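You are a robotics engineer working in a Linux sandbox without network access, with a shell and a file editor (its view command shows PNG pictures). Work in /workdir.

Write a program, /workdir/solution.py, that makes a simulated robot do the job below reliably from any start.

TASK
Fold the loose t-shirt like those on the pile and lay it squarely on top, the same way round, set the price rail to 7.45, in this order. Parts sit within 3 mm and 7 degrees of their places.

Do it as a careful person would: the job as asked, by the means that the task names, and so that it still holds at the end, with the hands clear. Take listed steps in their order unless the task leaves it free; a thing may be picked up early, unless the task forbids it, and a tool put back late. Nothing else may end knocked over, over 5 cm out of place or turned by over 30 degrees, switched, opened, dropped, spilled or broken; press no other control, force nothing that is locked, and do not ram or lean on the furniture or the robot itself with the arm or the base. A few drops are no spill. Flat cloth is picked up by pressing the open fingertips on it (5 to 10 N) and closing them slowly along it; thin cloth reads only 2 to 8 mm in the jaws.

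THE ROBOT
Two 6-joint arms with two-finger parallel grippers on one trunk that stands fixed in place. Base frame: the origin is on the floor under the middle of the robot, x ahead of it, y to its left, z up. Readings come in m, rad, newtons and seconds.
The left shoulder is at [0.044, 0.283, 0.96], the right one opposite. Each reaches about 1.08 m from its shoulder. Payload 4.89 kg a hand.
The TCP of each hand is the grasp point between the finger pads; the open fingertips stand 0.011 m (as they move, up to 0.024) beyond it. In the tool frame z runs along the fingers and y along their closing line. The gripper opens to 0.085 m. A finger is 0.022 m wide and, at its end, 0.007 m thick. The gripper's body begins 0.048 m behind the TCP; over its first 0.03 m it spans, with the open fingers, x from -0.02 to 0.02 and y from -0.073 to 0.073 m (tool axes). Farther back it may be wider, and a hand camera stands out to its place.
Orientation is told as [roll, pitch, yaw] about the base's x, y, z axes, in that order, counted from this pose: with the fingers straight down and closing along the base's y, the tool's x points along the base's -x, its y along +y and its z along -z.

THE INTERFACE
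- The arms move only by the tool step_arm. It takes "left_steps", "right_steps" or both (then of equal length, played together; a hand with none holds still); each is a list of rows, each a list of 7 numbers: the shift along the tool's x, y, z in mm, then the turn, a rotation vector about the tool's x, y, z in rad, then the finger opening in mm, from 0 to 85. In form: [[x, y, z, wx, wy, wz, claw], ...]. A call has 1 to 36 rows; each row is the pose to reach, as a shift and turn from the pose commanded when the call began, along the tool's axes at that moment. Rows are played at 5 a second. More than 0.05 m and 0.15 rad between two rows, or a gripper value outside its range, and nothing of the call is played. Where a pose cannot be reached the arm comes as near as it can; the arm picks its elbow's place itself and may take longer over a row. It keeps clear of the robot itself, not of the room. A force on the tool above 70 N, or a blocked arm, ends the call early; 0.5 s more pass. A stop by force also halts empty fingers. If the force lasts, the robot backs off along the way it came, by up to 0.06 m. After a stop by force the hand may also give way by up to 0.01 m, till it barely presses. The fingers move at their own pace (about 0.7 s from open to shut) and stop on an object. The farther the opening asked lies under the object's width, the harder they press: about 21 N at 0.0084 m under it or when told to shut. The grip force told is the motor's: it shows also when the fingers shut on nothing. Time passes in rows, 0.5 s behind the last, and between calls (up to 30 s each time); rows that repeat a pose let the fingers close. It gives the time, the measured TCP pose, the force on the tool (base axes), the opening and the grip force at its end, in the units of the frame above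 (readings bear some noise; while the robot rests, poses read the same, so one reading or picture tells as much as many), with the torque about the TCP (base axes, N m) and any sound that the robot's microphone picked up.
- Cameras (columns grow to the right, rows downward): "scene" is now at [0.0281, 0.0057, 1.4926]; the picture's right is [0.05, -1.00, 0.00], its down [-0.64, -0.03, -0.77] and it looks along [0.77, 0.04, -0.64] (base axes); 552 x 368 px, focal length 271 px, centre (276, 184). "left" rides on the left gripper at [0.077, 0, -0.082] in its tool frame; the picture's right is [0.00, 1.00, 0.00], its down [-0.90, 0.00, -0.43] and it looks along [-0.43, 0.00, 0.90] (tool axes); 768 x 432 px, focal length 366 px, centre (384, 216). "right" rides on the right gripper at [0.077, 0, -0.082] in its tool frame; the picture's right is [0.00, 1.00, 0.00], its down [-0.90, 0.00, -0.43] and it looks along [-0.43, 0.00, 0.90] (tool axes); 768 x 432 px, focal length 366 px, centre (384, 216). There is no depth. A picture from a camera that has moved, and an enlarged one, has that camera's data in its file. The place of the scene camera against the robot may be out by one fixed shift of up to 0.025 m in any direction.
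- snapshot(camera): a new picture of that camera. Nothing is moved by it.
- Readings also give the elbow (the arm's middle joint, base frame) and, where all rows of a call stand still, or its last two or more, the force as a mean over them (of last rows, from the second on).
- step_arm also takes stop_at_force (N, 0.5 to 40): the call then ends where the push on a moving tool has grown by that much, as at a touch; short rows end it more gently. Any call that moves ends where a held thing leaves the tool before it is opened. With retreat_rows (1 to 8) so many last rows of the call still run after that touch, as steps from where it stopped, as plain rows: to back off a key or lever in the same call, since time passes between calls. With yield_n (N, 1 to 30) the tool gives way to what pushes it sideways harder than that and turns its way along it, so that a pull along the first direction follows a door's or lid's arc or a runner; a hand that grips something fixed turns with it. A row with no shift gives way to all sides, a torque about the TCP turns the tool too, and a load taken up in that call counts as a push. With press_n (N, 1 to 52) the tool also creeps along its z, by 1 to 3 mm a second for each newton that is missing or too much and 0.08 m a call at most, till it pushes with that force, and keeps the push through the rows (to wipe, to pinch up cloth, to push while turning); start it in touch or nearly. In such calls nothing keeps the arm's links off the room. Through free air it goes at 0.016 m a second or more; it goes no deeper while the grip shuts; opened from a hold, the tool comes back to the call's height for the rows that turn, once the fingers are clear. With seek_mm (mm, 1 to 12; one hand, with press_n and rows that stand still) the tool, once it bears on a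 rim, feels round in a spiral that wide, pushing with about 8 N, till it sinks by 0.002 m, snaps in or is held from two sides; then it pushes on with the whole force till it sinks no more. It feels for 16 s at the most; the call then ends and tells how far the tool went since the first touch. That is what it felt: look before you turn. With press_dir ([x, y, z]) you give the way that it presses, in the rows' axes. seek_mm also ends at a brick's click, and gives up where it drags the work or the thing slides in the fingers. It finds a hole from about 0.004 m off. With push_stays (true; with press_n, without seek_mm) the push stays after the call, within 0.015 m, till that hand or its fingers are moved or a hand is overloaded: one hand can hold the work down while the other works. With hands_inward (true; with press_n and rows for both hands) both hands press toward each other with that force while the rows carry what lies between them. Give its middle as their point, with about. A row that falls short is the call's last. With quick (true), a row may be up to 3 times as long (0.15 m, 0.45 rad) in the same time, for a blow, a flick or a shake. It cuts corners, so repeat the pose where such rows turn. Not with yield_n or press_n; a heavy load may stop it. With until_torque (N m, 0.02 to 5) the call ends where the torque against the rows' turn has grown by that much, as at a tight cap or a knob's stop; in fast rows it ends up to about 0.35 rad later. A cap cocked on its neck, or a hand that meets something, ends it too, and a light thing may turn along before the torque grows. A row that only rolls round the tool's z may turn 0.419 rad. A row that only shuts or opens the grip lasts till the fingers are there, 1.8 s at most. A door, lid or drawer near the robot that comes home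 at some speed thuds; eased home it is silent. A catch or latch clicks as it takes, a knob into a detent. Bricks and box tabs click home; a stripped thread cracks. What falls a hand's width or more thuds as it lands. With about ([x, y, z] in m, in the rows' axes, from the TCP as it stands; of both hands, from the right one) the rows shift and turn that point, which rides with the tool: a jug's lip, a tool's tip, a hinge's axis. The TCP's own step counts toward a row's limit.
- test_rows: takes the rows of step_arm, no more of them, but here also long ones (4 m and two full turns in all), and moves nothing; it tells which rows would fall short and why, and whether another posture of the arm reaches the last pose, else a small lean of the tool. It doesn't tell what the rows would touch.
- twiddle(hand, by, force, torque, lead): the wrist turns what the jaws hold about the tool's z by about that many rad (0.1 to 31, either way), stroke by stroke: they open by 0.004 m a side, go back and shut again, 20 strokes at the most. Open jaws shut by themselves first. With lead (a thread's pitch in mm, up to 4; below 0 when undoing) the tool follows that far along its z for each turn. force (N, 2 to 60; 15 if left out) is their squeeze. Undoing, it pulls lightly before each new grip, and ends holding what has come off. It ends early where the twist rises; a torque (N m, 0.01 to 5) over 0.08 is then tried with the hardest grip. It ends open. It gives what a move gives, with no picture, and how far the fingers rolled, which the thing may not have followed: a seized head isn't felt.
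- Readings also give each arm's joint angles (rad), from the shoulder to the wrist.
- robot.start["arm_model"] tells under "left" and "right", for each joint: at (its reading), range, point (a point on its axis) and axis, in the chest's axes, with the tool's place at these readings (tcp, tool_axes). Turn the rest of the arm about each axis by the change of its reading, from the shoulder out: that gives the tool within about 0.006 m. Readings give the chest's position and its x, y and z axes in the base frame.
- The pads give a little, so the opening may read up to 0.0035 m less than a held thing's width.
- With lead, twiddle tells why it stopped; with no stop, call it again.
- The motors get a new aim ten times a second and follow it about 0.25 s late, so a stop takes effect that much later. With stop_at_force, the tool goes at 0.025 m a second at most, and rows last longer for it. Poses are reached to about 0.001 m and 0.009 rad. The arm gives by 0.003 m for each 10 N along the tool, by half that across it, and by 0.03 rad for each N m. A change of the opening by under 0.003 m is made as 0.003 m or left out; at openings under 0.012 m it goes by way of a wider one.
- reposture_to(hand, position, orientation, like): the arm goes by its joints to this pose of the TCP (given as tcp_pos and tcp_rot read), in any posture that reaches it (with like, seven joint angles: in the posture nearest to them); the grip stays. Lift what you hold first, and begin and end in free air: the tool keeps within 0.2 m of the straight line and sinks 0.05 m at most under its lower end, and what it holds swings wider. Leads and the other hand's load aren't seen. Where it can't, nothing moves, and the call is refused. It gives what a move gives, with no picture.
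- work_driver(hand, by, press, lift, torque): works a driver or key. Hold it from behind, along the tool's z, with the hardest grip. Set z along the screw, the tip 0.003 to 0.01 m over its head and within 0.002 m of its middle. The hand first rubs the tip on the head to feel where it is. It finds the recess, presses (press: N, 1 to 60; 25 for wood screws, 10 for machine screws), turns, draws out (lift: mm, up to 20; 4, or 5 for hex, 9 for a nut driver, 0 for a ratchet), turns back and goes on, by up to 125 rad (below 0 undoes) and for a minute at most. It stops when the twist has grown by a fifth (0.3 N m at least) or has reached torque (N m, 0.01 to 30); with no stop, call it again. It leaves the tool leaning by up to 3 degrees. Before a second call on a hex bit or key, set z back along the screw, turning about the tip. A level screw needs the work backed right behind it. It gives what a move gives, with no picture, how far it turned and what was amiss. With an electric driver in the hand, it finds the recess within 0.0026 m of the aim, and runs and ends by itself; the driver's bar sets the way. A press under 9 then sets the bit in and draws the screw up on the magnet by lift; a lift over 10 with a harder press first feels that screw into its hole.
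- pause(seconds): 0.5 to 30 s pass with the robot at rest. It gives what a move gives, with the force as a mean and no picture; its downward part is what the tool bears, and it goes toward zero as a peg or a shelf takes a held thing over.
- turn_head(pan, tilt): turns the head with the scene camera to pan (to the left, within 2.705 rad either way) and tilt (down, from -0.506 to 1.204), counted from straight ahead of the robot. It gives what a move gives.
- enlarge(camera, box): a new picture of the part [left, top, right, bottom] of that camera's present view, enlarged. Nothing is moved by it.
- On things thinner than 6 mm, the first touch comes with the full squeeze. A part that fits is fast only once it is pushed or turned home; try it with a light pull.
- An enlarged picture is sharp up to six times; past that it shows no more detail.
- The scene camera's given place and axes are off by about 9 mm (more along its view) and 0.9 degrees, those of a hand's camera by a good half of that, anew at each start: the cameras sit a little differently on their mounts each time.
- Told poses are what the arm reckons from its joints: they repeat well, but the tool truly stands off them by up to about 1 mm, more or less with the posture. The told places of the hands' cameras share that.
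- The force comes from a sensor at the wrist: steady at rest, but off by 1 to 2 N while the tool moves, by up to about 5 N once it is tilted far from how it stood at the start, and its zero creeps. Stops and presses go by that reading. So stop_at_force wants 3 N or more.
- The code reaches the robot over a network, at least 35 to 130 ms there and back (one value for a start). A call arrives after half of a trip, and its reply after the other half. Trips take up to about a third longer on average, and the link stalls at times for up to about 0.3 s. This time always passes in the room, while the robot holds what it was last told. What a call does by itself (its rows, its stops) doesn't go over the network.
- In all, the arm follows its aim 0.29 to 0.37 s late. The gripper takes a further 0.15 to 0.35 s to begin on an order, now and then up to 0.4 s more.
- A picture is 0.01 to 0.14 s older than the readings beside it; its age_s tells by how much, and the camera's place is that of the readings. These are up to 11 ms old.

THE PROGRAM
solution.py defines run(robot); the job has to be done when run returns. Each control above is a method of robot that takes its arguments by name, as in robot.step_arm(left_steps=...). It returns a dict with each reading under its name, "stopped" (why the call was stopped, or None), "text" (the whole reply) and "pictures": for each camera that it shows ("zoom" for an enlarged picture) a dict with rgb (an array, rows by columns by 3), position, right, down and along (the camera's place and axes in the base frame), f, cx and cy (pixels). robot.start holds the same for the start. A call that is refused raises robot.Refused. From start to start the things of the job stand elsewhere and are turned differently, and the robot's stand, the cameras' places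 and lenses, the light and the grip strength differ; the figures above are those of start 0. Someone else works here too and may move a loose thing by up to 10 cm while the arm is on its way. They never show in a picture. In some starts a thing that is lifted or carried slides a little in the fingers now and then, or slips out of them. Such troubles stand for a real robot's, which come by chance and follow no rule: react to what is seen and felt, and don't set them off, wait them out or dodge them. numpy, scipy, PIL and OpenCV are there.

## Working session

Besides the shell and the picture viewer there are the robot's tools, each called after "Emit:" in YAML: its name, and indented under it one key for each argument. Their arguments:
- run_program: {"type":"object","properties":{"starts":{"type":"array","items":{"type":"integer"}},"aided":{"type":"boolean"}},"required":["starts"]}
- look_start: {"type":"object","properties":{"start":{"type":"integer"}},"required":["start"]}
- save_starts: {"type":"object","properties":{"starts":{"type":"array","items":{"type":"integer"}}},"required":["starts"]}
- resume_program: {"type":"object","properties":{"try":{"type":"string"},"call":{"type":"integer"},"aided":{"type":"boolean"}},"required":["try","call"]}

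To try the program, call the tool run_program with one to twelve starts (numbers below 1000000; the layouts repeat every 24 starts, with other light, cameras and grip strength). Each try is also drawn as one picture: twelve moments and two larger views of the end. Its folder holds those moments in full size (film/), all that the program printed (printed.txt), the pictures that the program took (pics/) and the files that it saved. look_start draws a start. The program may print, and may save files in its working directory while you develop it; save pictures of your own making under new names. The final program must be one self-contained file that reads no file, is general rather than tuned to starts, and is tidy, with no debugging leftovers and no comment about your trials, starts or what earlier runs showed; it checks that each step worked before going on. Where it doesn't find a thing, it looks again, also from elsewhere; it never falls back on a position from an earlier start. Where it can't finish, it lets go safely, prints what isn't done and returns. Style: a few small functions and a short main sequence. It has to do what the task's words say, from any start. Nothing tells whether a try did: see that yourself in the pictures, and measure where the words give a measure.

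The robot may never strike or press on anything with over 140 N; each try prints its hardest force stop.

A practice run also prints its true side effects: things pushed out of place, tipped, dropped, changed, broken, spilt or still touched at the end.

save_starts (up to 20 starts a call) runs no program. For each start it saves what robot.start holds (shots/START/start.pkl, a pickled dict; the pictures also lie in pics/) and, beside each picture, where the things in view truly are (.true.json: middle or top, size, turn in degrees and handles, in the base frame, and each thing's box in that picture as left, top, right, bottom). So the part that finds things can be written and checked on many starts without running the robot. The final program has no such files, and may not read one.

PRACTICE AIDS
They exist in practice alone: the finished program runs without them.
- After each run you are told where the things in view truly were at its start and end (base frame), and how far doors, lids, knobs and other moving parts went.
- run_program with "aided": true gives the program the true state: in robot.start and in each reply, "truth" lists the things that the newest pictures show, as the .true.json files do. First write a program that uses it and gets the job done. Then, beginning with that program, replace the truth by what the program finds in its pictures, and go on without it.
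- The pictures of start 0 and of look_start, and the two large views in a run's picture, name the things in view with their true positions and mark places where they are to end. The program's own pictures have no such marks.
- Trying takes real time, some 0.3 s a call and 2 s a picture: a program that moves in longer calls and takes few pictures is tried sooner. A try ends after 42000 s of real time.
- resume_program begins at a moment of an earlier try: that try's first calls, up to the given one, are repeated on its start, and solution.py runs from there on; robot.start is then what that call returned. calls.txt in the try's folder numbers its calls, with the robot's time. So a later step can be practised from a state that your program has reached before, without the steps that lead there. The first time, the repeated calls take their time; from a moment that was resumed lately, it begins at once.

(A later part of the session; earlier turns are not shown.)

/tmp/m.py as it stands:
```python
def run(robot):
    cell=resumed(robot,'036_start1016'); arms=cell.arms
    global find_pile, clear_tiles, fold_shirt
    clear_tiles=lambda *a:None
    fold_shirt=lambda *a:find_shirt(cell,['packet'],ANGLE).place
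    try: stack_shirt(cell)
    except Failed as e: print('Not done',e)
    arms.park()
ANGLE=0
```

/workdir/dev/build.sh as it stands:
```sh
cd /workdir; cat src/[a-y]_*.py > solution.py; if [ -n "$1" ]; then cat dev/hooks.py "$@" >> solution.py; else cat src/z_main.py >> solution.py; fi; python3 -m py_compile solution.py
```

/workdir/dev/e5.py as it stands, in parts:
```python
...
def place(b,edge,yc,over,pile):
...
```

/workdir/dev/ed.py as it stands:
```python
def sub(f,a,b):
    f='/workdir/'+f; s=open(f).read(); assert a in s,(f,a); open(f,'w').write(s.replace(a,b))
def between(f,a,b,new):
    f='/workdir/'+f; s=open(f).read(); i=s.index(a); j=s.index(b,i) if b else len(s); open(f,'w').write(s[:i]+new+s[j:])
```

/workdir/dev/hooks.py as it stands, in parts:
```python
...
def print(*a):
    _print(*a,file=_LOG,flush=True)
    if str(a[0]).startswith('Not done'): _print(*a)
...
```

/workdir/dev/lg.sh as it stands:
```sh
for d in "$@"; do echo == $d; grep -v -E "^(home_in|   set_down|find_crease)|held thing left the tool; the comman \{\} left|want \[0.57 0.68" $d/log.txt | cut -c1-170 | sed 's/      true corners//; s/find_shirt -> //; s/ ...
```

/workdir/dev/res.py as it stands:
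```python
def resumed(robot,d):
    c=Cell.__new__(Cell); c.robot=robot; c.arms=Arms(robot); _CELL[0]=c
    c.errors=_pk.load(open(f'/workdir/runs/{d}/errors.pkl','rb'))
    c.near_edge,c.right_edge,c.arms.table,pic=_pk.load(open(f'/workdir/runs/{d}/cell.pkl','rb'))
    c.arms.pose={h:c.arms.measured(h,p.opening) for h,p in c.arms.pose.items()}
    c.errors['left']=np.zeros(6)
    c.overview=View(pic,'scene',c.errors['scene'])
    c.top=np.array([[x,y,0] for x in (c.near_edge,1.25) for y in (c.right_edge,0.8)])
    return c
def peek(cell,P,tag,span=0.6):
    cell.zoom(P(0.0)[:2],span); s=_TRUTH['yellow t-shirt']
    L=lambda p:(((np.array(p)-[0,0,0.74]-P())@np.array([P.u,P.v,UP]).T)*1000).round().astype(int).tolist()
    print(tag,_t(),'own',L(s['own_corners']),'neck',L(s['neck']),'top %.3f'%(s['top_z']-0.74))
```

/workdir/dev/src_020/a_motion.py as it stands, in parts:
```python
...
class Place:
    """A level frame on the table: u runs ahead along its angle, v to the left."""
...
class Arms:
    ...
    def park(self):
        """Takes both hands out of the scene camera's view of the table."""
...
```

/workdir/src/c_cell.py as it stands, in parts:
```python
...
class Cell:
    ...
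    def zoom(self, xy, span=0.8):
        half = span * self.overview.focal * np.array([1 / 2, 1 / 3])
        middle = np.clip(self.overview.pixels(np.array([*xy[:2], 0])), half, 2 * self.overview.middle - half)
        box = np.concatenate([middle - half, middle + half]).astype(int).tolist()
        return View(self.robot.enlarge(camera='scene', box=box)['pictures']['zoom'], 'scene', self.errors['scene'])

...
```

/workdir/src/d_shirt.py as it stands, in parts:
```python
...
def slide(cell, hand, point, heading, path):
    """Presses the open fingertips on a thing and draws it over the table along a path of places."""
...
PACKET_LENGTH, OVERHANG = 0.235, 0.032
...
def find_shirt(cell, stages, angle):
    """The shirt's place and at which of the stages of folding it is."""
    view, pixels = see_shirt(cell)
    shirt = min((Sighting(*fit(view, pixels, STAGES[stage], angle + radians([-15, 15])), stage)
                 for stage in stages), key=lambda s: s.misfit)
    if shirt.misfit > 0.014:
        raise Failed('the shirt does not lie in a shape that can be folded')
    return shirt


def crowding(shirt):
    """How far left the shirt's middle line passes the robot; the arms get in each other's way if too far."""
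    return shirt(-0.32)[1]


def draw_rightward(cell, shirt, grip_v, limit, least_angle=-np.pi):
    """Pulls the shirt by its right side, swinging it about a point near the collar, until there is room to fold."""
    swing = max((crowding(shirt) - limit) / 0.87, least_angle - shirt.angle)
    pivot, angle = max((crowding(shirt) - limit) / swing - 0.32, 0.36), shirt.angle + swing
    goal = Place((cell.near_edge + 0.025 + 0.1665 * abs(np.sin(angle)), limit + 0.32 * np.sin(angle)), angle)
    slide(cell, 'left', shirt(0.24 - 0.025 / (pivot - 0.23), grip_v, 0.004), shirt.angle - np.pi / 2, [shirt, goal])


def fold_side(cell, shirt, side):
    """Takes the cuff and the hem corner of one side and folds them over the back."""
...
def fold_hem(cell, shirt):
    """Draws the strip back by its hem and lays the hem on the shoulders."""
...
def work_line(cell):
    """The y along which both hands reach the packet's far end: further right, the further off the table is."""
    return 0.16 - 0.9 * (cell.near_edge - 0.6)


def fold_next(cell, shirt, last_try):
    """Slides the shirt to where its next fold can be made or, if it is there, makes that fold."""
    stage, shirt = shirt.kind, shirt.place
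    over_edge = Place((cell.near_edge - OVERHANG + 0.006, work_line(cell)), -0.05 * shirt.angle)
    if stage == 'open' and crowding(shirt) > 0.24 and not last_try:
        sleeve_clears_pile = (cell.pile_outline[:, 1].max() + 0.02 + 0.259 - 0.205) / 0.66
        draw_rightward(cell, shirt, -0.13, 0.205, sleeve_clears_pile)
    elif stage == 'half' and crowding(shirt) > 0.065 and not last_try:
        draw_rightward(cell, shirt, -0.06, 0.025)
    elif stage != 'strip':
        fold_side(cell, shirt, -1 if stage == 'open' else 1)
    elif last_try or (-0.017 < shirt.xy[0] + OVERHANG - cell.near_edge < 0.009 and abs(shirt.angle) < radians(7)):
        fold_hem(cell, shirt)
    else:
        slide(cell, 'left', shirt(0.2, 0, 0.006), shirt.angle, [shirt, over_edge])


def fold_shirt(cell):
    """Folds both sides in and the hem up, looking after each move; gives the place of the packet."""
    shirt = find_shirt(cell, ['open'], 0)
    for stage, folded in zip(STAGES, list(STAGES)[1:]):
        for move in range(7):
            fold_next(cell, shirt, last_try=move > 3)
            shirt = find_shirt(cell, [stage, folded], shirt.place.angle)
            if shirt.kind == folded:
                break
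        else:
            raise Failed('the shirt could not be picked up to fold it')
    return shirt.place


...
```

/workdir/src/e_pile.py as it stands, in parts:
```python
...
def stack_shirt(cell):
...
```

```bash
cd /workdir; grep -H -A1 -E "FAKE|LAID" runs/047*/log.txt | cut -c1-220; bash dev/lg.sh runs/047_start1072; cat runs/047_start1056/log.txt | head -20; ls runs/047_start1072/pics | tail -12
```

```text
runs/047_start1056/log.txt:FAKE out of reach
runs/047_start1056/log.txt-find_crease -> (0.827 0.163 -17.4) t=237 
--
runs/047_start1056/log.txt:LAID 
runs/047_start1056/log.txt-      true corners [[-102, -75], [102, -86], [84, 109], [-112, 85]] own [[66, 90], [73, -28], [54, -13], [42, 25]] neck [109, 15] z 0.043 top 0.080
--
runs/047_start1063/log.txt:FAKE stale pile
runs/047_start1063/log.txt-find_crease -> (0.823 0.154 -23.6) t=342 
--
runs/047_start1063/log.txt:LAID 
runs/047_start1063/log.txt-      true corners [[105, -85], [95, 104], [-113, 76], [-107, -82]] own [[78, 56], [73, -27], [38, -6], [53, 26]] neck [108, 17] z 0.043 top 0.078
--
runs/047_start1066/log.txt:LAID 
runs/047_start1066/log.txt-      true corners [[-106, -84], [102, -101], [107, 90], [-105, 86]] own [[74, 51], [60, -11], [48, 12], [46, -17]] neck [115, -1] z 0.043 top 0.079
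--
runs/047_start1069/log.txt:LAID 
runs/047_start1069/log.txt-      true corners [[-107, -85], [101, -87], [88, 107], [-107, 85]] own [[73, 51], [70, -19], [46, 0], [39, -5]] neck [102, 10] z 0.043 top 0.078
--
runs/047_start1071/log.txt:FAKE stale pile
runs/047_start1071/log.txt-find_crease -> (0.825 0.156 -22.1) t=294 
--
runs/047_start1071/log.txt:LAID 
runs/047_start1071/log.txt-      true corners [[-102, -83], [106, -92], [105, 98], [-112, 73]] own [[77, 67], [70, -49], [50, -5], [42, -20]] neck [115, 7] z 0.043 top 0.078
== runs/047_start1072
find_pile -> (0.974 -0.118 9.8) t=35 
open 0.6mm (0.644 0.309 -0.0) t=225 
open 1.6mm (0.647 0.245 6.8) t=239 
True t=249 3.5 3.2 apart 0.1631
  NOT ARRIVED t=257  {} left want [0.962 0.274 0.102] got [0.963 0.275 0.097] right want [0.669 0.235 0.095] got [0.669 0.235 0.075]
  NOT ARRIVED t=257  {} left want [0.962 0.274 0.12 ] got [0.963 0.275 0.098] right want [0.669 0.235 0.12 ] got [0.669 0.235 0.075]
  NOT ARRIVED t=258  {} left want [0.963 0.275 0.12 ] got [0.963 0.275 0.099] right want [0.669 0.235 0.12 ] got [0.669 0.235 0.075]
  NOT ARRIVED t=259  {} left want [0.963 0.275 0.12 ] got [0.963 0.275 0.099] right want [0.669 0.235 0.12 ] got [0.669 0.235 0.075]
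half 3.0mm (0.646 0.242 7.5) t=264 
half 3.9mm (0.681 0.131 19.0) t=280 
True t=290 4.5 1.9 apart 0.1586
strip 4.2mm (0.677 0.135 18.3) t=303 
 [[0 -91] [417 -83] [413 95] [-2 92]] own [[3 -25] [0 25] [353 -8] [336 -10]] neck [422 -2] top 0.046
strip 10.8mm (0.605 0.125 8.2) t=318 
 [[26 -97] [381 -93] [394 85] [-7 84]] own [[17 -30] [5 19] [327 -13] [310 -13]] neck [395 -13] top 0.044
Not done: folding the shirt onto the pile (the shirt does not lie in a shape that can be folded).
find_pile -> (0.946 -0.195 29.9) t=38 
home_in blue -> up 1.8mm (0.689 0.026 173.0) t=78 
  NOT ARRIVED t=89 stopped in row 4 (right hand): the held thing left the tool; the comma {} right want [ 0.754 -0.072  0.049] got [ 0.754 -0.072  0.064]
   set_down right [ 0.754 -0.072  0.033] short by 0.0310 [0.8, 0.8, 0.3] w 5.6 (right hand): the held thing left the tool;
find_shirt -> open 0.7mm (0.634 0.228 2.3) t=103 
holds_cloth -> True t=112 2.2 3.7 apart 0.1642
  NOT ARRIVED t=119  {} left want [0.95  0.232 0.102] got [0.949 0.232 0.099] right want [0.655 0.216 0.095] got [0.655 0.216 0.074]
  NOT ARRIVED t=120  {} left want [0.95  0.232 0.12 ] got [0.949 0.232 0.099] right want [0.655 0.216 0.12 ] got [0.655 0.216 0.076]
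  NOT ARRIVED t=121  {} left want [0.949 0.232 0.12 ] got [0.949 0.232 0.11 ] right want [0.655 0.216 0.12 ] got [0.655 0.216 0.076]
  NOT ARRIVED t=122  {} right want [0.655 0.216 0.12 ] got [0.655 0.216 0.076]
find_shirt -> half 2.2mm (0.633 0.230 2.0) t=126 
find_shirt -> half 2.9mm (0.669 0.110 14.6) t=142 
holds_cloth -> True t=152 4.8 3.7 apart 0.1570
find_shirt -> strip 3.3mm (0.669 0.106 15.2) t=164 
      true corners [[-8, -86], [408, -92], [418, 88], [-5, 86]] own [[-1, -20], [9, 18], [364, 10], [342, -12]] neck [423, -5] z 0.002 top 0.040
  NOT ARRIVED t=174 stopped in row 3 (left hand): the held thing left the tool; the comman {} left want [0.772 0.159 0.12 ] got [0.77  0.158 0.106]
find_shirt -> strip 2.8mm (0.568 0.145 2.6) t=179 
      true corners [[6, -84], [412, -96], [428, 85], [7, 84]] own [[10, -19], [18, 20], [372, 9], [348, -14]] neck [430, -7] z 0.002 top 0.038
holds_cloth -> True t=190 5.9 4.4 apart 0.0310
find_shirt -> packet 6.5mm (0.778 0.161 0.4) t=206 
178_zoom.json
178_zoom.png
185_zoom.json
185_zoom.png
188_zoom.json
188_zoom.png
193_zoom.json
193_zoom.png
197_zoom.json
197_zoom.png
202_zoom.json
202_zoom.png
```

View /workdir/runs/047_start1072/film.png

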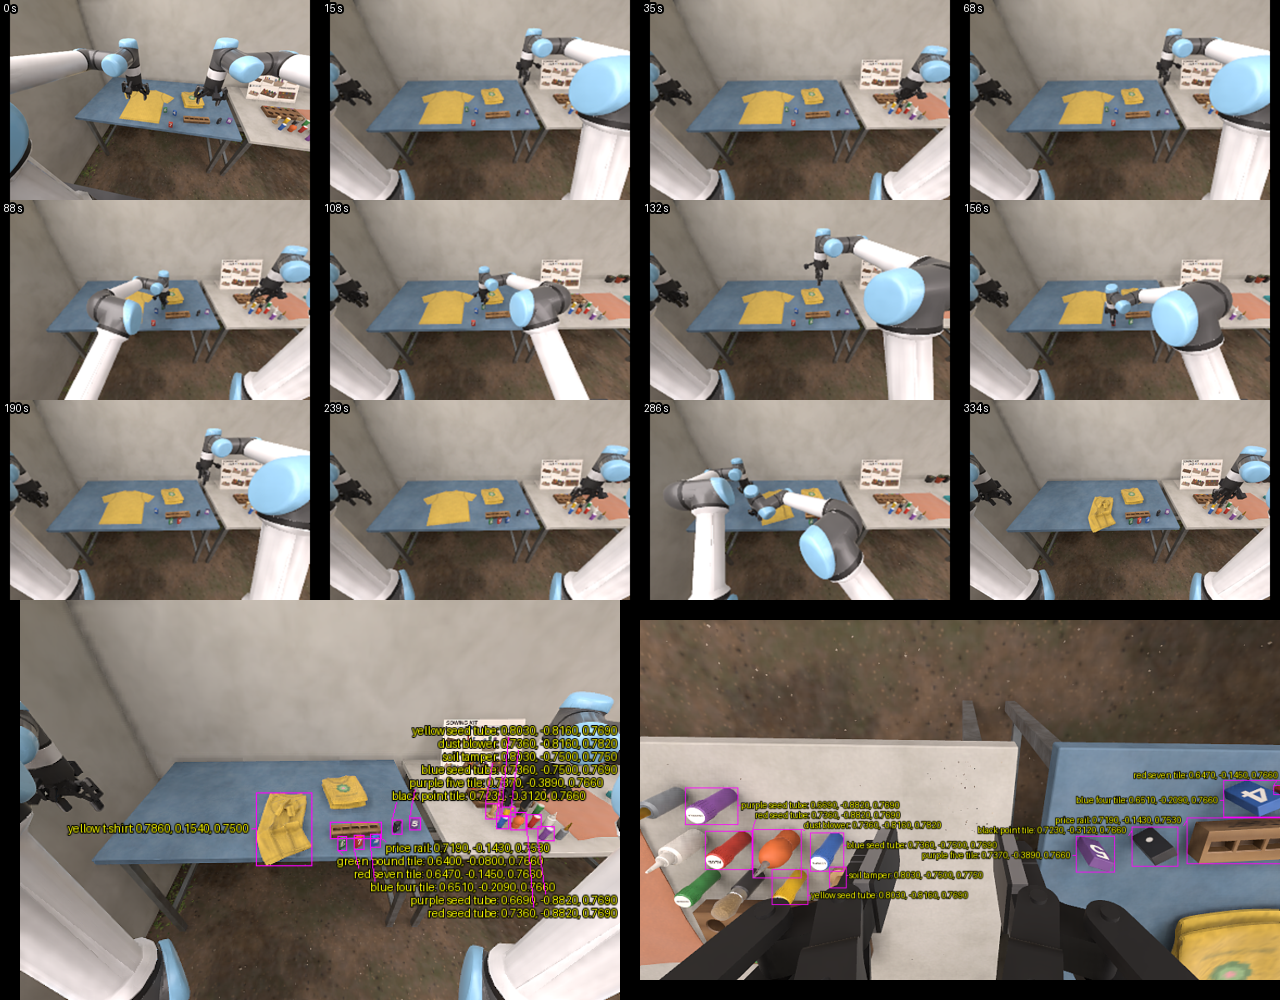

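```bash
cd /workdir; ls runs/047_start1072/pics/*zoom.png | tail -9; python3 - <<'EOF'
from PIL import Image
import glob
fs=sorted(glob.glob('runs/047_start1072/pics/*zoom.png'))[-8:]
ims=[Image.open(f) for f in fs]
w,h=ims[0].size; print(w,h)
W=480;H=int(h*W/w)
m=Image.new('RGB',(W*4,H*2))
for i,im in enumerate(ims): m.paste(im.resize((W,H)),(W*(i%4),H*(i//4)))
m.save('pics/m.png')
EOF
tail -30 runs/047_start1072/calls.txt | cut -c1-200
```

```text
runs/047_start1072/pics/165_zoom.png
runs/047_start1072/pics/169_zoom.png
runs/047_start1072/pics/174_zoom.png
runs/047_start1072/pics/178_zoom.png
runs/047_start1072/pics/185_zoom.png
runs/047_start1072/pics/188_zoom.png
runs/047_start1072/pics/193_zoom.png
runs/047_start1072/pics/197_zoom.png
runs/047_start1072/pics/202_zoom.png
552 368
141 274.2 s step_arm
142 275.2 s step_arm
143 279.6 s step_arm
144 279.7 s enlarge
145 285.9 s step_arm
146 287.1 s step_arm
147 287.1 s enlarge
148 290.0 s step_arm
149 293.9 s step_arm
150 298.1 s step_arm
151 298.9 s step_arm
152 303.0 s step_arm
153 303.0 s enlarge
154 307.4 s step_arm
155 309.3 s step_arm
156 309.3 s enlarge
157 312.6 s step_arm
158 313.9 s step_arm
159 314.7 s step_arm
160 317.9 s step_arm
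161 318.0 s enlarge
162 322.4 s step_arm
163 324.2 s step_arm
164 324.3 s enlarge
165 327.0 s step_arm
166 328.1 s step_arm
167 329.0 s step_arm
168 332.4 s step_arm
169 332.4 s enlarge
170 334.1 s step_arm
```

View /workdir/pics/m.png

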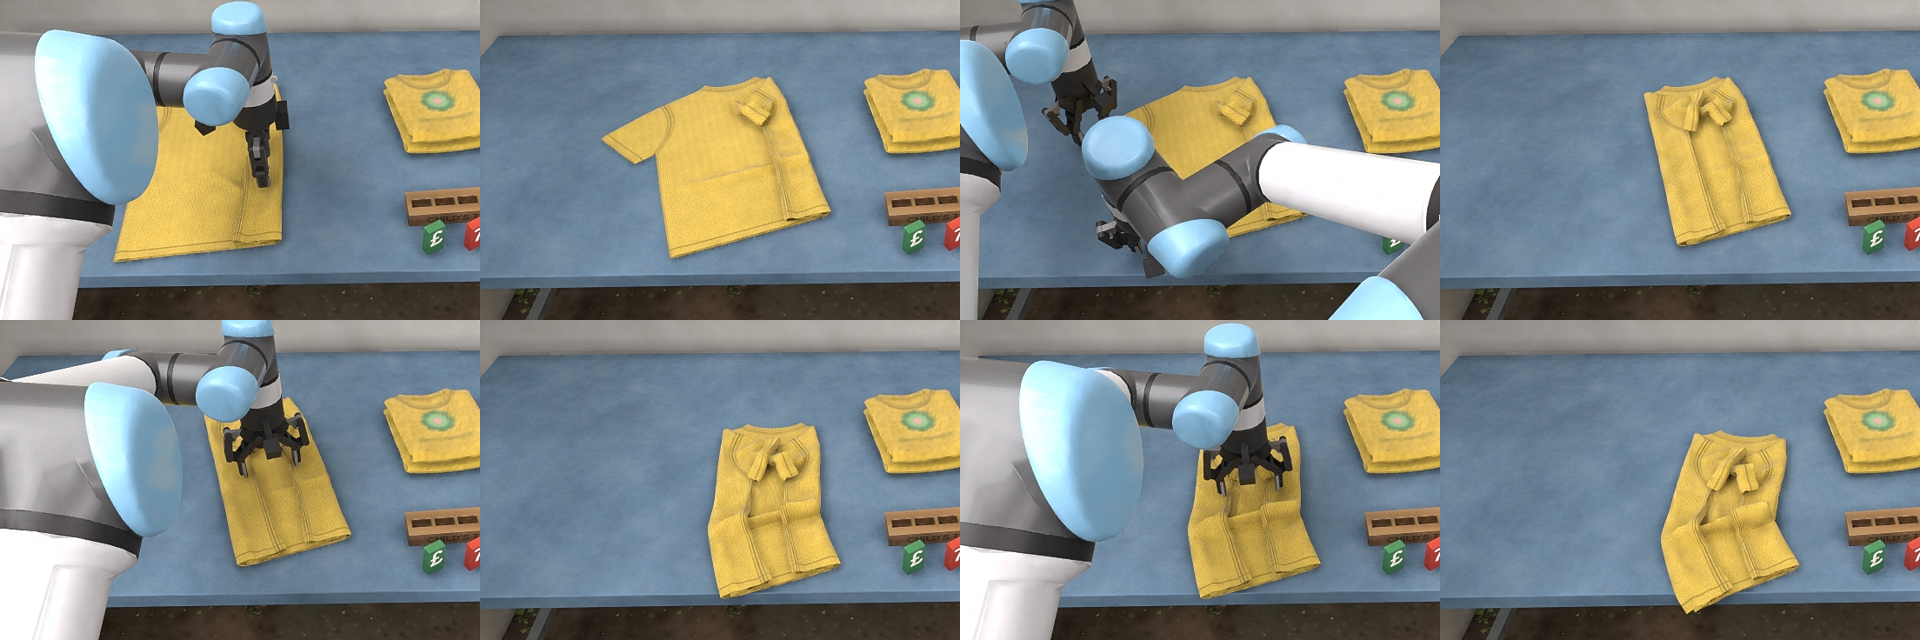

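```bash
cd /workdir; for d in runs/03[5-9]_* runs/04*; do [ -f $d/log.txt ] && echo ${d#runs/} $(grep "find_shirt -> strip" $d/log.txt | sed 's/find_shirt -> strip//; s/t=.*//' | tr '\n' '|'); done | grep '|' ; cat dev/rb.sh dev/g10.py
```

```text
036_start1009 3.7mm (0.676 0.127 18.7) | 3.2mm (0.570 0.156 1.6) |
036_start1010 2.5mm (0.657 0.093 9.1) | 2.7mm (0.569 0.149 1.4) |
036_start1011 4.2mm (0.728 0.135 18.5) | 2.6mm (0.609 0.130 -1.0) |
036_start1016 4.6mm (0.671 0.119 14.8) | 3.0mm (0.562 0.156 0.8) |
036_start1017 3.7mm (0.680 0.140 18.9) | 3.9mm (0.573 0.157 1.9) |
036_start1018 4.0mm (0.719 0.129 15.7) | 3.5mm (0.604 0.124 0.7) |
036_start1019 4.2mm (0.668 0.111 16.8) | 4.3mm (0.571 0.148 2.6) |
036_start1020 3.7mm (0.652 0.079 13.0) | 3.7mm (0.572 0.140 2.5) |
036_start1024 5.1mm (0.679 0.127 18.0) | 2.3mm (0.562 0.152 2.1) |
036_start1025 3.7mm (0.661 0.089 14.0) | 4.4mm (0.572 0.150 1.0) |
036_start1026 4.9mm (0.670 0.096 17.0) | 2.6mm (0.563 0.145 2.7) |
045_start1032 2.5mm (0.664 0.107 15.4) | 3.1mm (0.573 0.148 2.0) |
045_start1034 2.6mm (0.655 0.103 8.5) | 2.5mm (0.568 0.149 1.3) |
045_start1035 4.8mm (0.734 0.124 19.5) | 4.1mm (0.610 0.132 -1.3) |
045_start1036 4.7mm (0.666 0.093 14.0) | 6.3mm (0.563 0.158 1.3) |
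045_start1039 4.3mm (0.681 0.143 18.9) | 3.6mm (0.566 0.156 1.7) |
045_start1040 3.6mm (0.670 0.113 16.6) | 3.8mm (0.572 0.149 2.3) |
045_start1045 3.7mm (0.672 0.116 17.1) | 3.4mm (0.569 0.152 1.8) |
045_start1046 3.4mm (0.664 0.118 13.3) | 3.9mm (0.572 0.149 2.0) |
045_start1047 4.5mm (0.683 0.122 19.9) | 3.3mm (0.568 0.154 1.8) |
045_start1051 5.0mm (0.723 0.109 16.1) | 2.5mm (0.606 0.124 0.2) |
046_start1056 3.5mm (0.666 0.113 14.7) | 3.4mm (0.568 0.149 1.8) |
046_start1063 4.6mm (0.680 0.147 16.7) | 4.5mm (0.573 0.159 1.5) |
046_start1066 2.9mm (0.720 0.132 16.7) | 3.0mm (0.611 0.127 -0.4) |
046_start1069 3.7mm (0.673 0.117 17.6) | 3.8mm (0.573 0.152 2.3) |
046_start1071 4.3mm (0.672 0.136 16.8) | 3.9mm (0.575 0.156 2.0) |
046_start1072 4.8mm (0.684 0.122 20.7) | 4.5mm (0.573 0.151 2.9) |
047_start1056 3.3mm (0.669 0.106 15.2) | 2.8mm (0.568 0.145 2.6) |
047_start1063 4.6mm (0.684 0.149 18.2) | 4.8mm (0.573 0.158 1.9) |
047_start1066 4.8mm (0.726 0.123 18.7) | 2.8mm (0.610 0.127 -0.0) |
047_start1069 4.4mm (0.673 0.111 16.3) | 4.4mm (0.571 0.149 1.7) |
047_start1071 3.1mm (0.671 0.137 17.1) | 2.6mm (0.570 0.153 1.7) |
047_start1072 4.2mm (0.677 0.135 18.3) | 10.8mm (0.605 0.125 8.2) |
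# rb.sh main.py rundir : build a resume program
sed "s/@@/$2/" $1 > /tmp/m.py; bash /workdir/dev/build.sh dev/res.py /tmp/m.py
def run(robot):
    cell=resumed(robot,'@@'); arms=cell.arms
    global find_pile, clear_tiles, fold_shirt
    clear_tiles=lambda *a:None
    fold_shirt=lambda *a:find_shirt(cell,['packet'],ANGLE).place
    try: stack_shirt(cell)
    except Failed as e: print('Not done',e)
    arms.park()
ANGLE=0
```

```bash
cd /workdir; cat > /tmp/e.py <<'EOF'
import sys; sys.path.insert(0,'/workdir/dev')
from ed import *
between('src/d_shirt.py','def fold_next','def fold_shirt','''def hang_hem_over(cell, shirt, buckled):
    """Slides the strip until its hem hangs over the table's edge: by its middle to turn it, else by a pull at the hem."""
    goal = Place((cell.near_edge - OVERHANG + 0.006, work_line(cell)), -0.05 * shirt.angle)
    pull = buckled or (shirt.xy[0] > goal.xy[0] and abs(shirt.angle) < radians(7))
    slide(cell, 'left', shirt(0.07 if pull else 0.2, 0, 0.006), shirt.angle, [shirt, goal])


def fold_next(cell, sighting, last_try):
    """Slides the shirt to where its next fold can be made or, if it is there, makes that fold."""
    misfit, shirt, stage = sighting
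    if stage == 'open' and crowding(shirt) > 0.24 and not last_try:
        sleeve_clears_pile = (cell.pile_outline[:, 1].max() + 0.02 + 0.259 - 0.205) / 0.66
        draw_rightward(cell, shirt, -0.13, 0.205, sleeve_clears_pile)
    elif stage == 'half' and crowding(shirt) > 0.065 and not last_try:
        draw_rightward(cell, shirt, -0.06, 0.025)
    elif stage != 'strip':
        fold_side(cell, shirt, -1 if stage == 'open' else 1)
    elif last_try or (-0.017 < shirt.xy[0] + OVERHANG - cell.near_edge < 0.009 and abs(shirt.angle) < radians(7)):
        fold_hem(cell, shirt)
    else:
        hang_hem_over(cell, shirt, buckled=misfit > 0.008)


''')
sub('src/d_shirt.py','shirt.misfit > 0.014','shirt.misfit > 0.02')
EOF
python3 /tmp/e.py; cat dev/res.py
cat > dev/g12.py <<'EOF'
def run(robot):
    cell=resumed(robot,'@@'); arms=cell.arms
    global clear_tiles, fold_shirt
    clear_tiles=lambda *a:None
    def fold_shirt(cell):
        shirt=find_shirt(cell,['strip'],0.1)
        for move in range(7):
            fold_next(cell, shirt, last_try=move > 3)
            shirt = find_shirt(cell, ['strip','packet'], shirt.place.angle)
            if shirt.kind=='packet': return shirt.place
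    try: stack_shirt(cell)
    except Failed as e: print('Not done',e)
    arms.park()
EOF
bash dev/rb.sh dev/g12.py /workdir/runs/047_start1072; sed -n 1,6p /tmp/m.py
```

```text
def resumed(robot,d):
    c=Cell.__new__(Cell); c.robot=robot; c.arms=Arms(robot); _CELL[0]=c
    c.errors=_pk.load(open(f'/workdir/runs/{d}/errors.pkl','rb'))
    c.near_edge,c.right_edge,c.arms.table,pic=_pk.load(open(f'/workdir/runs/{d}/cell.pkl','rb'))
    c.arms.pose={h:c.arms.measured(h,p.opening) for h,p in c.arms.pose.items()}
    c.errors['left']=np.zeros(6)
    c.overview=View(pic,'scene',c.errors['scene'])
    c.top=np.array([[x,y,0] for x in (c.near_edge,1.25) for y in (c.right_edge,0.8)])
    return c
def peek(cell,P,tag,span=0.6):
    cell.zoom(P(0.0)[:2],span); s=_TRUTH['yellow t-shirt']
    L=lambda p:(((np.array(p)-[0,0,0.74]-P())@np.array([P.u,P.v,UP]).T)*1000).round().astype(int).tolist()
    print(tag,_t(),'own',L(s['own_corners']),'neck',L(s['neck']),'top %.3f'%(s['top_z']-0.74))sed: couldn't open file orkdir/runs/047_start1072/: No such file or directory
```

```bash
cd /workdir; bash dev/rb.sh dev/g12.py 047_start1072; sed -n 1,3p /tmp/m.py; tail -5 solution.py
```

```text
def run(robot):
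    cell=resumed(robot,'047_start1072'); arms=cell.arms
    global clear_tiles, fold_shirt
            shirt = find_shirt(cell, ['strip','packet'], shirt.place.angle)
            if shirt.kind=='packet': return shirt.place
    try: stack_shirt(cell)
    except Failed as e: print('Not done',e)
    arms.park()
```

Emit:
resume_program:
  try: "047_start1072"
  call: 161
  aided: true

```text
start 1072: the program ran to its end; ended at 436 s after 63 calls; force stops 0; side effects: none; picture: runs/048_start1072/film.png
truly, at the start (base frame, m): yellow t-shirt middle [0.874, 0.31, 0.742], its own corners (two of the hem, then the upper outer ends) [[0.643, 0.143, 0.742], [0.643, 0.476, 0.742], [0.989, 0.562, 0.743], [0.989, 0.057, 0.743]], the middle of its top edge [1.077, 0.31, 0.742], 100% lying open; price rail middle [0.719, -0.143, 0.753], turned -86.0 degrees; green pound tile middle [0.778, 0.112, 0.766], turned 104.0 degrees; red seven tile middle [0.627, 0.052, 0.766], turned 86.0 degrees; black point tile middle [0.723, -0.312, 0.766], turned 127.0 degrees; blue four tile middle [0.756, 0.031, 0.766], turned 62.0 degrees; purple five tile middle [0.737, -0.389, 0.766], turned -108.0 degrees
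truly, at the end (base frame, m): yellow t-shirt middle [0.964, -0.124, 0.794], its own corners (two of the hem, then the upper outer ends) [[1.039, -0.055, 0.788], [1.053, -0.141, 0.789], [1.012, -0.109, 0.787], [1.008, -0.12, 0.798]], the middle of its top edge [1.081, -0.107, 0.784], 30% lying open; price rail middle [0.719, -0.143, 0.753], turned -86.0 degrees; green pound tile middle [0.64, -0.08, 0.766], turned -60.0 degrees; red seven tile middle [0.647, -0.145, 0.766], turned -59.0 degrees; black point tile middle [0.723, -0.312, 0.766], turned 127.0 degrees; blue four tile middle [0.651, -0.209, 0.766], turned -60.0 degrees; purple five tile middle [0.737, -0.389, 0.766], turned -108.0 degrees; blue seed tube middle [0.736, -0.75, 0.769], turned -90.0 degrees; soil tamper middle [0.803, -0.75, 0.775], turned -90.0 degrees; dust blower middle [0.736, -0.816, 0.782], turned -90.0 degrees; purple seed tube middle [0.669, -0.882, 0.769], turned -90.0 degrees; yellow seed tube middle [0.803, -0.816, 0.769], turned -90.0 degrees; red seed tube middle [0.736, -0.882, 0.769], turned -90.0 degrees
```

Emit:
resume_program:
  try: "047_start1072"
  call: 169
  aided: true

```text
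start 1072: the program ran to its end; ended at 480 s after 77 calls; force stops 0; side effects: none; picture: runs/049_start1072/film.png
truly, at the start (base frame, m): yellow t-shirt middle [0.874, 0.31, 0.742], its own corners (two of the hem, then the upper outer ends) [[0.643, 0.143, 0.742], [0.643, 0.476, 0.742], [0.989, 0.562, 0.743], [0.989, 0.057, 0.743]], the middle of its top edge [1.077, 0.31, 0.742], 100% lying open; price rail middle [0.719, -0.143, 0.753], turned -86.0 degrees; green pound tile middle [0.778, 0.112, 0.766], turned 104.0 degrees; red seven tile middle [0.627, 0.052, 0.766], turned 86.0 degrees; black point tile middle [0.723, -0.312, 0.766], turned 127.0 degrees; blue four tile middle [0.756, 0.031, 0.766], turned 62.0 degrees; purple five tile middle [0.737, -0.389, 0.766], turned -108.0 degrees
truly, at the end (base frame, m): yellow t-shirt middle [0.966, -0.124, 0.794], its own corners (two of the hem, then the upper outer ends) [[1.033, -0.043, 0.786], [1.052, -0.129, 0.789], [1.008, -0.108, 0.787], [1.027, -0.11, 0.788]], the middle of its top edge [1.087, -0.122, 0.783], 31% lying open; price rail middle [0.719, -0.143, 0.753], turned -86.0 degrees; green pound tile middle [0.64, -0.08, 0.766], turned -60.0 degrees; red seven tile middle [0.647, -0.145, 0.766], turned -59.0 degrees; black point tile middle [0.723, -0.312, 0.766], turned 127.0 degrees; blue four tile middle [0.651, -0.209, 0.766], turned -60.0 degrees; purple five tile middle [0.737, -0.389, 0.766], turned -108.0 degrees; blue seed tube middle [0.736, -0.75, 0.769], turned -90.0 degrees; soil tamper middle [0.803, -0.75, 0.775], turned -90.0 degrees; dust blower middle [0.736, -0.816, 0.782], turned -90.0 degrees; purple seed tube middle [0.669, -0.882, 0.769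], turned -90.0 degrees; yellow seed tube middle [0.803, -0.816, 0.769], turned -90.0 degrees; red seed tube middle [0.736, -0.882, 0.769], turned -90.0 degrees
```

```bash
cd /workdir; bash dev/lg.sh runs/048_start1072 runs/049_start1072; python3 - <<'EOF'
from PIL import Image
import glob
rows=[]
for d in ('048','049'):
    fs=sorted(glob.glob(f'runs/{d}_start1072/pics/*zoom.png'))
    print(len(fs))
    rows.append(fs[1:8]+fs[-1:])
W=400;H=267
m=Image.new('RGB',(W*4,H*4))
for r,fs in enumerate(rows):
    for i,f in enumerate(fs): m.paste(Image.open(f).resize((W,H)),(W*(i%4),H*(2*r+i//4)))
m.save('pics/m.png')
EOF
```

```text
== runs/048_start1072
find_pile -> (0.974 -0.118 9.8) t=318 
strip 10.9mm (0.606 0.124 8.3) t=318 
 [[26 -97] [381 -93] [394 85] [-7 85]] own [[17 -30] [5 19] [327 -12] [310 -13]] neck [395 -13] top 0.044
strip 5.3mm (0.574 0.157 2.7) t=332 
 [[14 -95] [416 -91] [418 87] [9 86]] own [[12 -26] [6 24] [356 -14] [339 -16]] neck [424 -11] top 0.044
True t=342 3.5 3.8 apart 0.0310
packet 5.7mm (0.773 0.170 1.2) t=358 
 [[-120 -94] [78 -91] [82 97] [-117 93]] own [[77 -32] [84 19] [27 -9] [9 -8]] neck [92 0] top 0.038
packet 8.9mm (0.725 0.184 166.0) t=374 
 [[-79 99] [-100 -84] [101 -89] [116 87]] own [[99 -29] [109 13] [49 -6] [33 -7]] neck [110 -5] top 0.036
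find_pile -> (0.974 -0.118 9.7) t=374 
draw_pile -> True t=383 
packet 8.9mm (0.725 0.184 166.0) t=387 
 [[-79 99] [-99 -84] [102 -89] [117 87]] own [[99 -29] [109 13] [49 -6] [33 -7]] neck [111 -5] top 0.036
find_pile -> (0.958 -0.075 10.1) t=387 
 [[-9 -100] [-12 85] [-212 64] [-205 -112]] own [[-202 5] [-207 -38] [-149 -12] [-133 -9]] neck [-210 -20] top 0.036
True t=396 6.4 4.8 apart 0.0314
True t=396 6.4 4.8 apart 0.0314
True t=405 5.8 4.5 apart 0.0310
lay_on_pile -> True t=417 
find_pile -> (0.958 -0.076 10.4) t=421 
 [[-113 -86] [104 -95] [105 84] [-116 88]] own [[76 55] [74 -32] [39 6] [33 -4]] neck [108 -5] z 0.044 top 0.075
find_pile -> (0.973 -0.123 12.4) t=436 
 [[-114 -83] [103 -98] [108 80] [-113 90]] own [[79 52] [74 -35] [41 5] [34 -5]] neck [108 -8] z 0.044 top 0.075
find_pile -> (0.973 -0.123 12.6) t=436 
 [[-114 -82] [103 -98] [109 80] [-112 90]] own [[79 52] [74 -35] [41 5] [34 -5]] neck [108 -8] z 0.044 top 0.075
sticks_out -> 0.0060946093672355935 t=436 rss 161
== runs/049_start1072
find_pile -> (0.974 -0.118 9.8) t=332 
strip 15.6mm (0.577 0.129 5.0) t=332 
 [[56 -101] [396 -77] [400 77] [1 70]] own [[37 -37] [17 11] [325 -13] [307 -12]] neck [392 -21] top 0.054
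strip 13.7mm (0.575 0.154 1.6) t=347 
 [[43 -99] [377 -100] [398 76] [2 76]] own [[29 -34] [12 16] [326 -18] [308 -18]] neck [393 -22] top 0.051
False t=357 3.8 0.0 apart 0.0310
strip 13.7mm (0.579 0.151 2.8) t=365 
 [[35 -97] [372 -105] [396 71] [16 89]] own [[22 -30] [6 20] [323 -21] [305 -22]] neck [389 -27] top 0.050
strip 12.3mm (0.575 0.158 1.0) t=377 
 [[29 -95] [378 -100] [397 76] [15 91]] own [[17 -29] [5 22] [327 -19] [309 -19]] neck [394 -22] top 0.047
True t=386 4.5 3.2 apart 0.0310
packet 6.4mm (0.771 0.174 -1.7) t=402 
 [[-120 -95] [72 -103] [77 103] [-120 92]] own [[75 -41] [83 11] [28 -4] [9 -6]] neck [90 8] top 0.038
packet 7.9mm (0.714 0.188 164.8) t=419 
 [[-88 96] [-105 -85] [88 -101] [106 96]] own [[92 -40] [99 8] [44 -1] [28 -6]] neck [105 4] top 0.036
find_pile -> (0.974 -0.118 9.7) t=419 
draw_pile -> True t=428 
packet 7.9mm (0.714 0.188 164.8) t=432 
 [[-88 96] [-105 -85] [88 -101] [106 96]] own [[92 -40] [99 7] [44 -1] [28 -6]] neck [105 4] top 0.036
find_pile -> (0.959 -0.078 10.0) t=432 
 [[-8 -98] [-13 84] [-206 77] [-201 -121]] own [[-203 16] [-204 -32] [-151 -17] [-135 -11]] neck [-211 -29] top 0.036
True t=442 7.7 4.8 apart 0.0331
True t=442 7.7 4.8 apart 0.0331
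True t=451 6.7 4.5 apart 0.0310
lay_on_pile -> True t=462 
find_pile -> (0.955 -0.077 12.8) t=466 
 [[-110 -83] [93 -115] [114 72] [-103 84]] own [[76 64] [74 -24] [36 6] [55 -1]] neck [111 -26] z 0.043 top 0.077
find_pile -> (0.977 -0.122 11.7) t=480 
 [[-112 -83] [92 -112] [110 76] [-108 84]] own [[71 66] [72 -22] [33 8] [51 2]] neck [108 -22] z 0.043 top 0.077
find_pile -> (0.974 -0.122 13.1) t=480 
 [[-112 -81] [92 -115] [114 72] [-104 86]] own [[75 64] [74 -24] [36 6] [54 0]] neck [110 -26] z 0.043 top 0.077
sticks_out -> 0.011378006801380423 t=480 rss 162
26
29
```

View /workdir/pics/m.png

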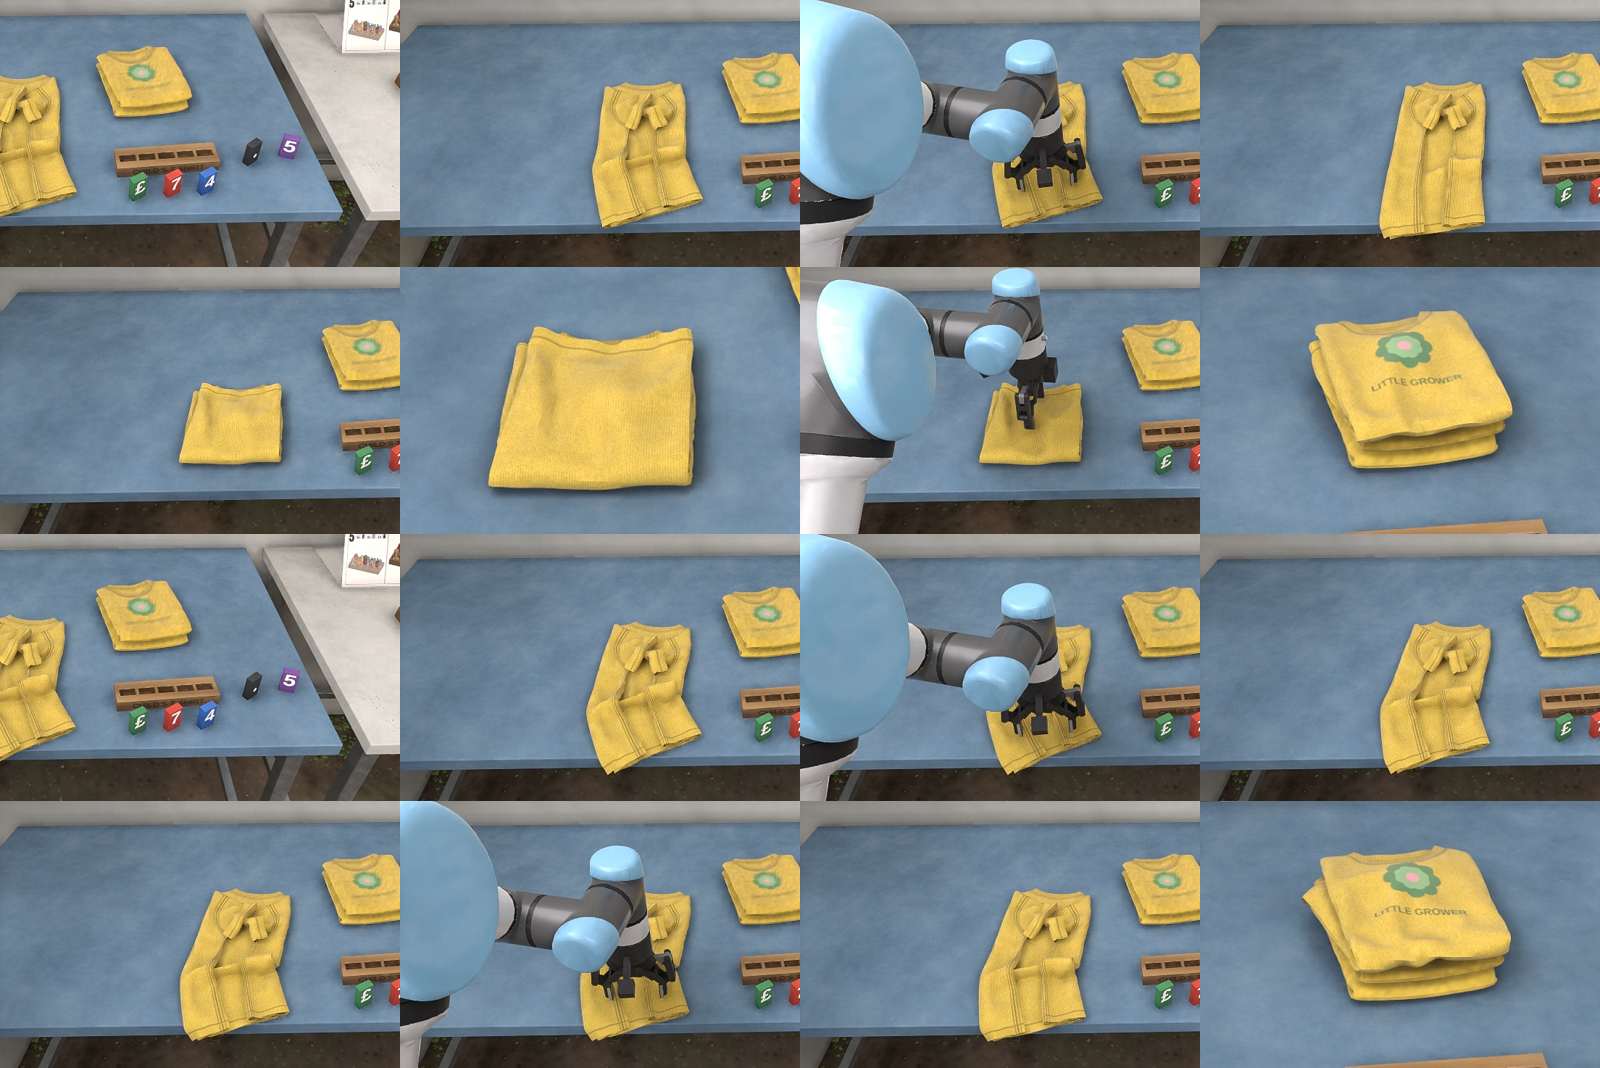

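```bash
cd /workdir; for d in runs/046* runs/047* runs/048* runs/049*; do echo == ${d#runs/}; grep -A1 "^find_crease" $d/log.txt | tail -2 | cut -c1-200 | sed 's/true corners//; s/own.*neck/neck/' | tr -d '\n'; echo; grep -A1 -E "^LAID" $d/log.txt | tail -1 | sed 's/true corners/   LAID/; s/own.*neck/neck/'; grep -B1 "^lay_on_pile -> True" $d/log.txt | head -1;  grep "^find_pile" $d/log.txt | tail -4 | cut -c13-40 | tr -d '\n'; echo; done
```

```text
== 046_start1056
find_crease -> (0.854 0.159 -14.5) t=265        [[-18, -96], [-13, 84], [-217, 77], [-213, -102]] neck [-221, -3] z 0.002 top 0.035
         LAID [[-113, -92], [102, -98], [104, 81], [-107, 80]] neck [108, -9] z 0.043 top 0.077
holds_cloth -> True t=285 5.6 5.2 apart 0.0310
 (0.947 -0.107 18.5) t=265  (0.947 -0.110 22.5) t=302  (0.945 -0.197 18.5) t=318  (0.946 -0.198 18.4) t=318 
== 046_start1063
find_crease -> (0.824 0.154 -21.0) t=345        [[-9, -93], [-13, 87], [-212, 70], [-210, -94]] neck [-212, -7] z 0.002 top 0.036
 (0.924 -0.098 -5.9) t=36  (0.923 -0.097 -5.2) t=345 
== 046_start1066
find_crease -> (0.869 0.157 -17.7) t=440        [[-8, -93], [-13, 90], [-223, 75], [-217, -96]] neck [-225, -5] z 0.002 top 0.037
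         LAID [[-107, -97], [111, -100], [113, 83], [-102, 76]] neck [120, -9] z 0.041 top 0.079
holds_cloth -> True t=459 4.8 4.4 apart 0.0310
 (0.950 -0.097 17.5) t=440  (0.951 -0.099 22.4) t=474  (0.945 -0.148 18.4) t=488  (0.945 -0.148 18.7) t=488 
== 046_start1069
find_crease -> (0.821 0.160 -21.9) t=188        [[-10, -101], [-14, 84], [-221, 56], [-205, -111]] neck [-212, -25] z 0.002 top 0.036
         LAID [[-114, -96], [92, -116], [97, 79], [-110, 74]] neck [103, -20] z 0.043 top 0.076
holds_cloth -> True t=209 5.1 4.8 apart 0.0310
 (0.952 -0.070 -2.6) t=224  (0.954 -0.178 -16.8) t=240  (0.999 -0.207 -15.8) t=253  (0.999 -0.207 -15.9) t=253 
== 046_start1071
find_crease -> (0.858 0.124 -22.9) t=385        [[-21, -91], [-19, 81], [-197, 98], [-208, -89]] neck [-166, -8] z 0.002 top 0.046
         LAID [[-94, -87], [93, -122], [89, 92], [-107, 77]] neck [108, 2] z 0.043 top 0.081
holds_cloth -> True t=403 4.1 3.2 apart 0.0310
 (0.922 -0.111 1.2) t=351  (0.922 -0.111 1.2) t=368  (0.922 -0.111 1.2) t=385  (0.925 -0.118 -4.0) t=419 
== 046_start1072
find_crease -> (0.820 0.155 -23.1) t=376        [[-16, -104], [-16, 87], [-208, 60], [-210, -102]] neck [-202, -16] z 0.007 top 0.040
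         LAID [[-116, -94], [96, -107], [98, 71], [-113, 74]] neck [104, -17] z 0.043 top 0.077
holds_cloth -> True t=395 7.0 5.1 apart 0.0310
 (0.956 -0.070 9.9) t=376  (0.952 -0.074 9.5) t=409  (0.978 -0.124 16.8) t=424  (0.978 -0.124 16.8) t=424 
== 047_start1056
find_crease -> (0.865 0.144 -16.6) t=279        [[-14, -92], [-16, 80], [-204, 109], [-212, -96]] neck [-207, -5] z 0.002 top 0.035
         LAID [[-102, -75], [102, -86], [84, 109], [-112, 85]] neck [109, 15] z 0.043 top 0.080
holds_cloth -> True t=298 5.2 4.8 apart 0.0310
 (0.948 -0.119 19.4) t=279  (0.942 -0.116 21.0) t=313  (0.954 -0.188 24.5) t=330  (0.954 -0.188 24.4) t=330 
== 047_start1063
find_crease -> (0.823 0.154 -23.6) t=342        [[-8, -94], [-17, 82], [-220, 61], [-203, -105]] neck [-212, -7] z 0.002 top 0.036
         LAID [[105, -85], [95, 104], [-113, 76], [-107, -82]] neck [108, 17] z 0.043 top 0.078
holds_cloth -> True t=360 4.4 4.8 apart 0.0310
 (0.924 -0.097 -4.9) t=35  (0.923 -0.097 -5.3) t=342  (0.925 -0.090 -0.1) t=376 
== 047_start1066
find_crease -> (0.871 0.161 -19.4) t=470        [[-10, -96], [-12, 86], [-219, 72], [-214, -107]] neck [-223, -7] z 0.002 top 0.037
         LAID [[-106, -84], [102, -101], [107, 90], [-105, 86]] neck [115, -1] z 0.043 top 0.079
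holds_cloth -> True t=490 4.4 4.4 apart 0.0310
 (0.951 -0.106 18.1) t=470  (0.947 -0.107 18.8) t=506  (0.957 -0.148 21.0) t=521  (0.957 -0.149 21.3) t=521 
== 047_start1069
find_crease -> (0.824 0.162 -16.4) t=189        [[-19, -98], [-15, 87], [-206, 81], [-210, -101]] neck [-216, -4] z 0.002 top 0.034
         LAID [[-107, -85], [101, -87], [88, 107], [-107, 85]] neck [102, 10] z 0.043 top 0.078
holds_cloth -> True t=209 5.1 4.8 apart 0.0310
 (0.949 -0.059 5.5) t=224  (0.957 -0.152 -4.4) t=239  (0.983 -0.216 -10.5) t=253  (0.983 -0.216 -10.5) t=253 
== 047_start1071
find_crease -> (0.825 0.156 -22.1) t=294        [[-11, -98], [-15, 76], [-217, 65], [-209, -104]] neck [-218, -15] z 0.002 top 0.038
         LAID [[-102, -83], [106, -92], [105, 98], [-112, 73]] neck [115, 7] z 0.043 top 0.078
holds_cloth -> True t=313 4.3 3.2 apart 0.0310
 (0.922 -0.111 1.2) t=35  (0.922 -0.111 1.1) t=294  (0.923 -0.108 3.6) t=329 
== 047_start1072

 (0.974 -0.118 9.8) t=35 
== 048_start1072
find_crease -> (0.822 0.159 -21.2) t=387        [[-9, -100], [-12, 85], [-212, 64], [-205, -112]] neck [-210, -20] z 0.002 top 0.036
holds_cloth -> True t=405 5.8 4.5 apart 0.0310
 (0.958 -0.075 10.1) t=387  (0.958 -0.076 10.4) t=421  (0.973 -0.123 12.4) t=436  (0.973 -0.123 12.6) t=436 
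== 049_start1072
find_crease -> (0.818 0.160 -22.0) t=432        [[-8, -98], [-13, 84], [-206, 77], [-201, -121]] neck [-211, -29] z 0.002 top 0.036
holds_cloth -> True t=451 6.7 4.5 apart 0.0310
 (0.959 -0.078 10.0) t=432  (0.955 -0.077 12.8) t=466  (0.977 -0.122 11.7) t=480  (0.974 -0.122 13.1) t=480 
```

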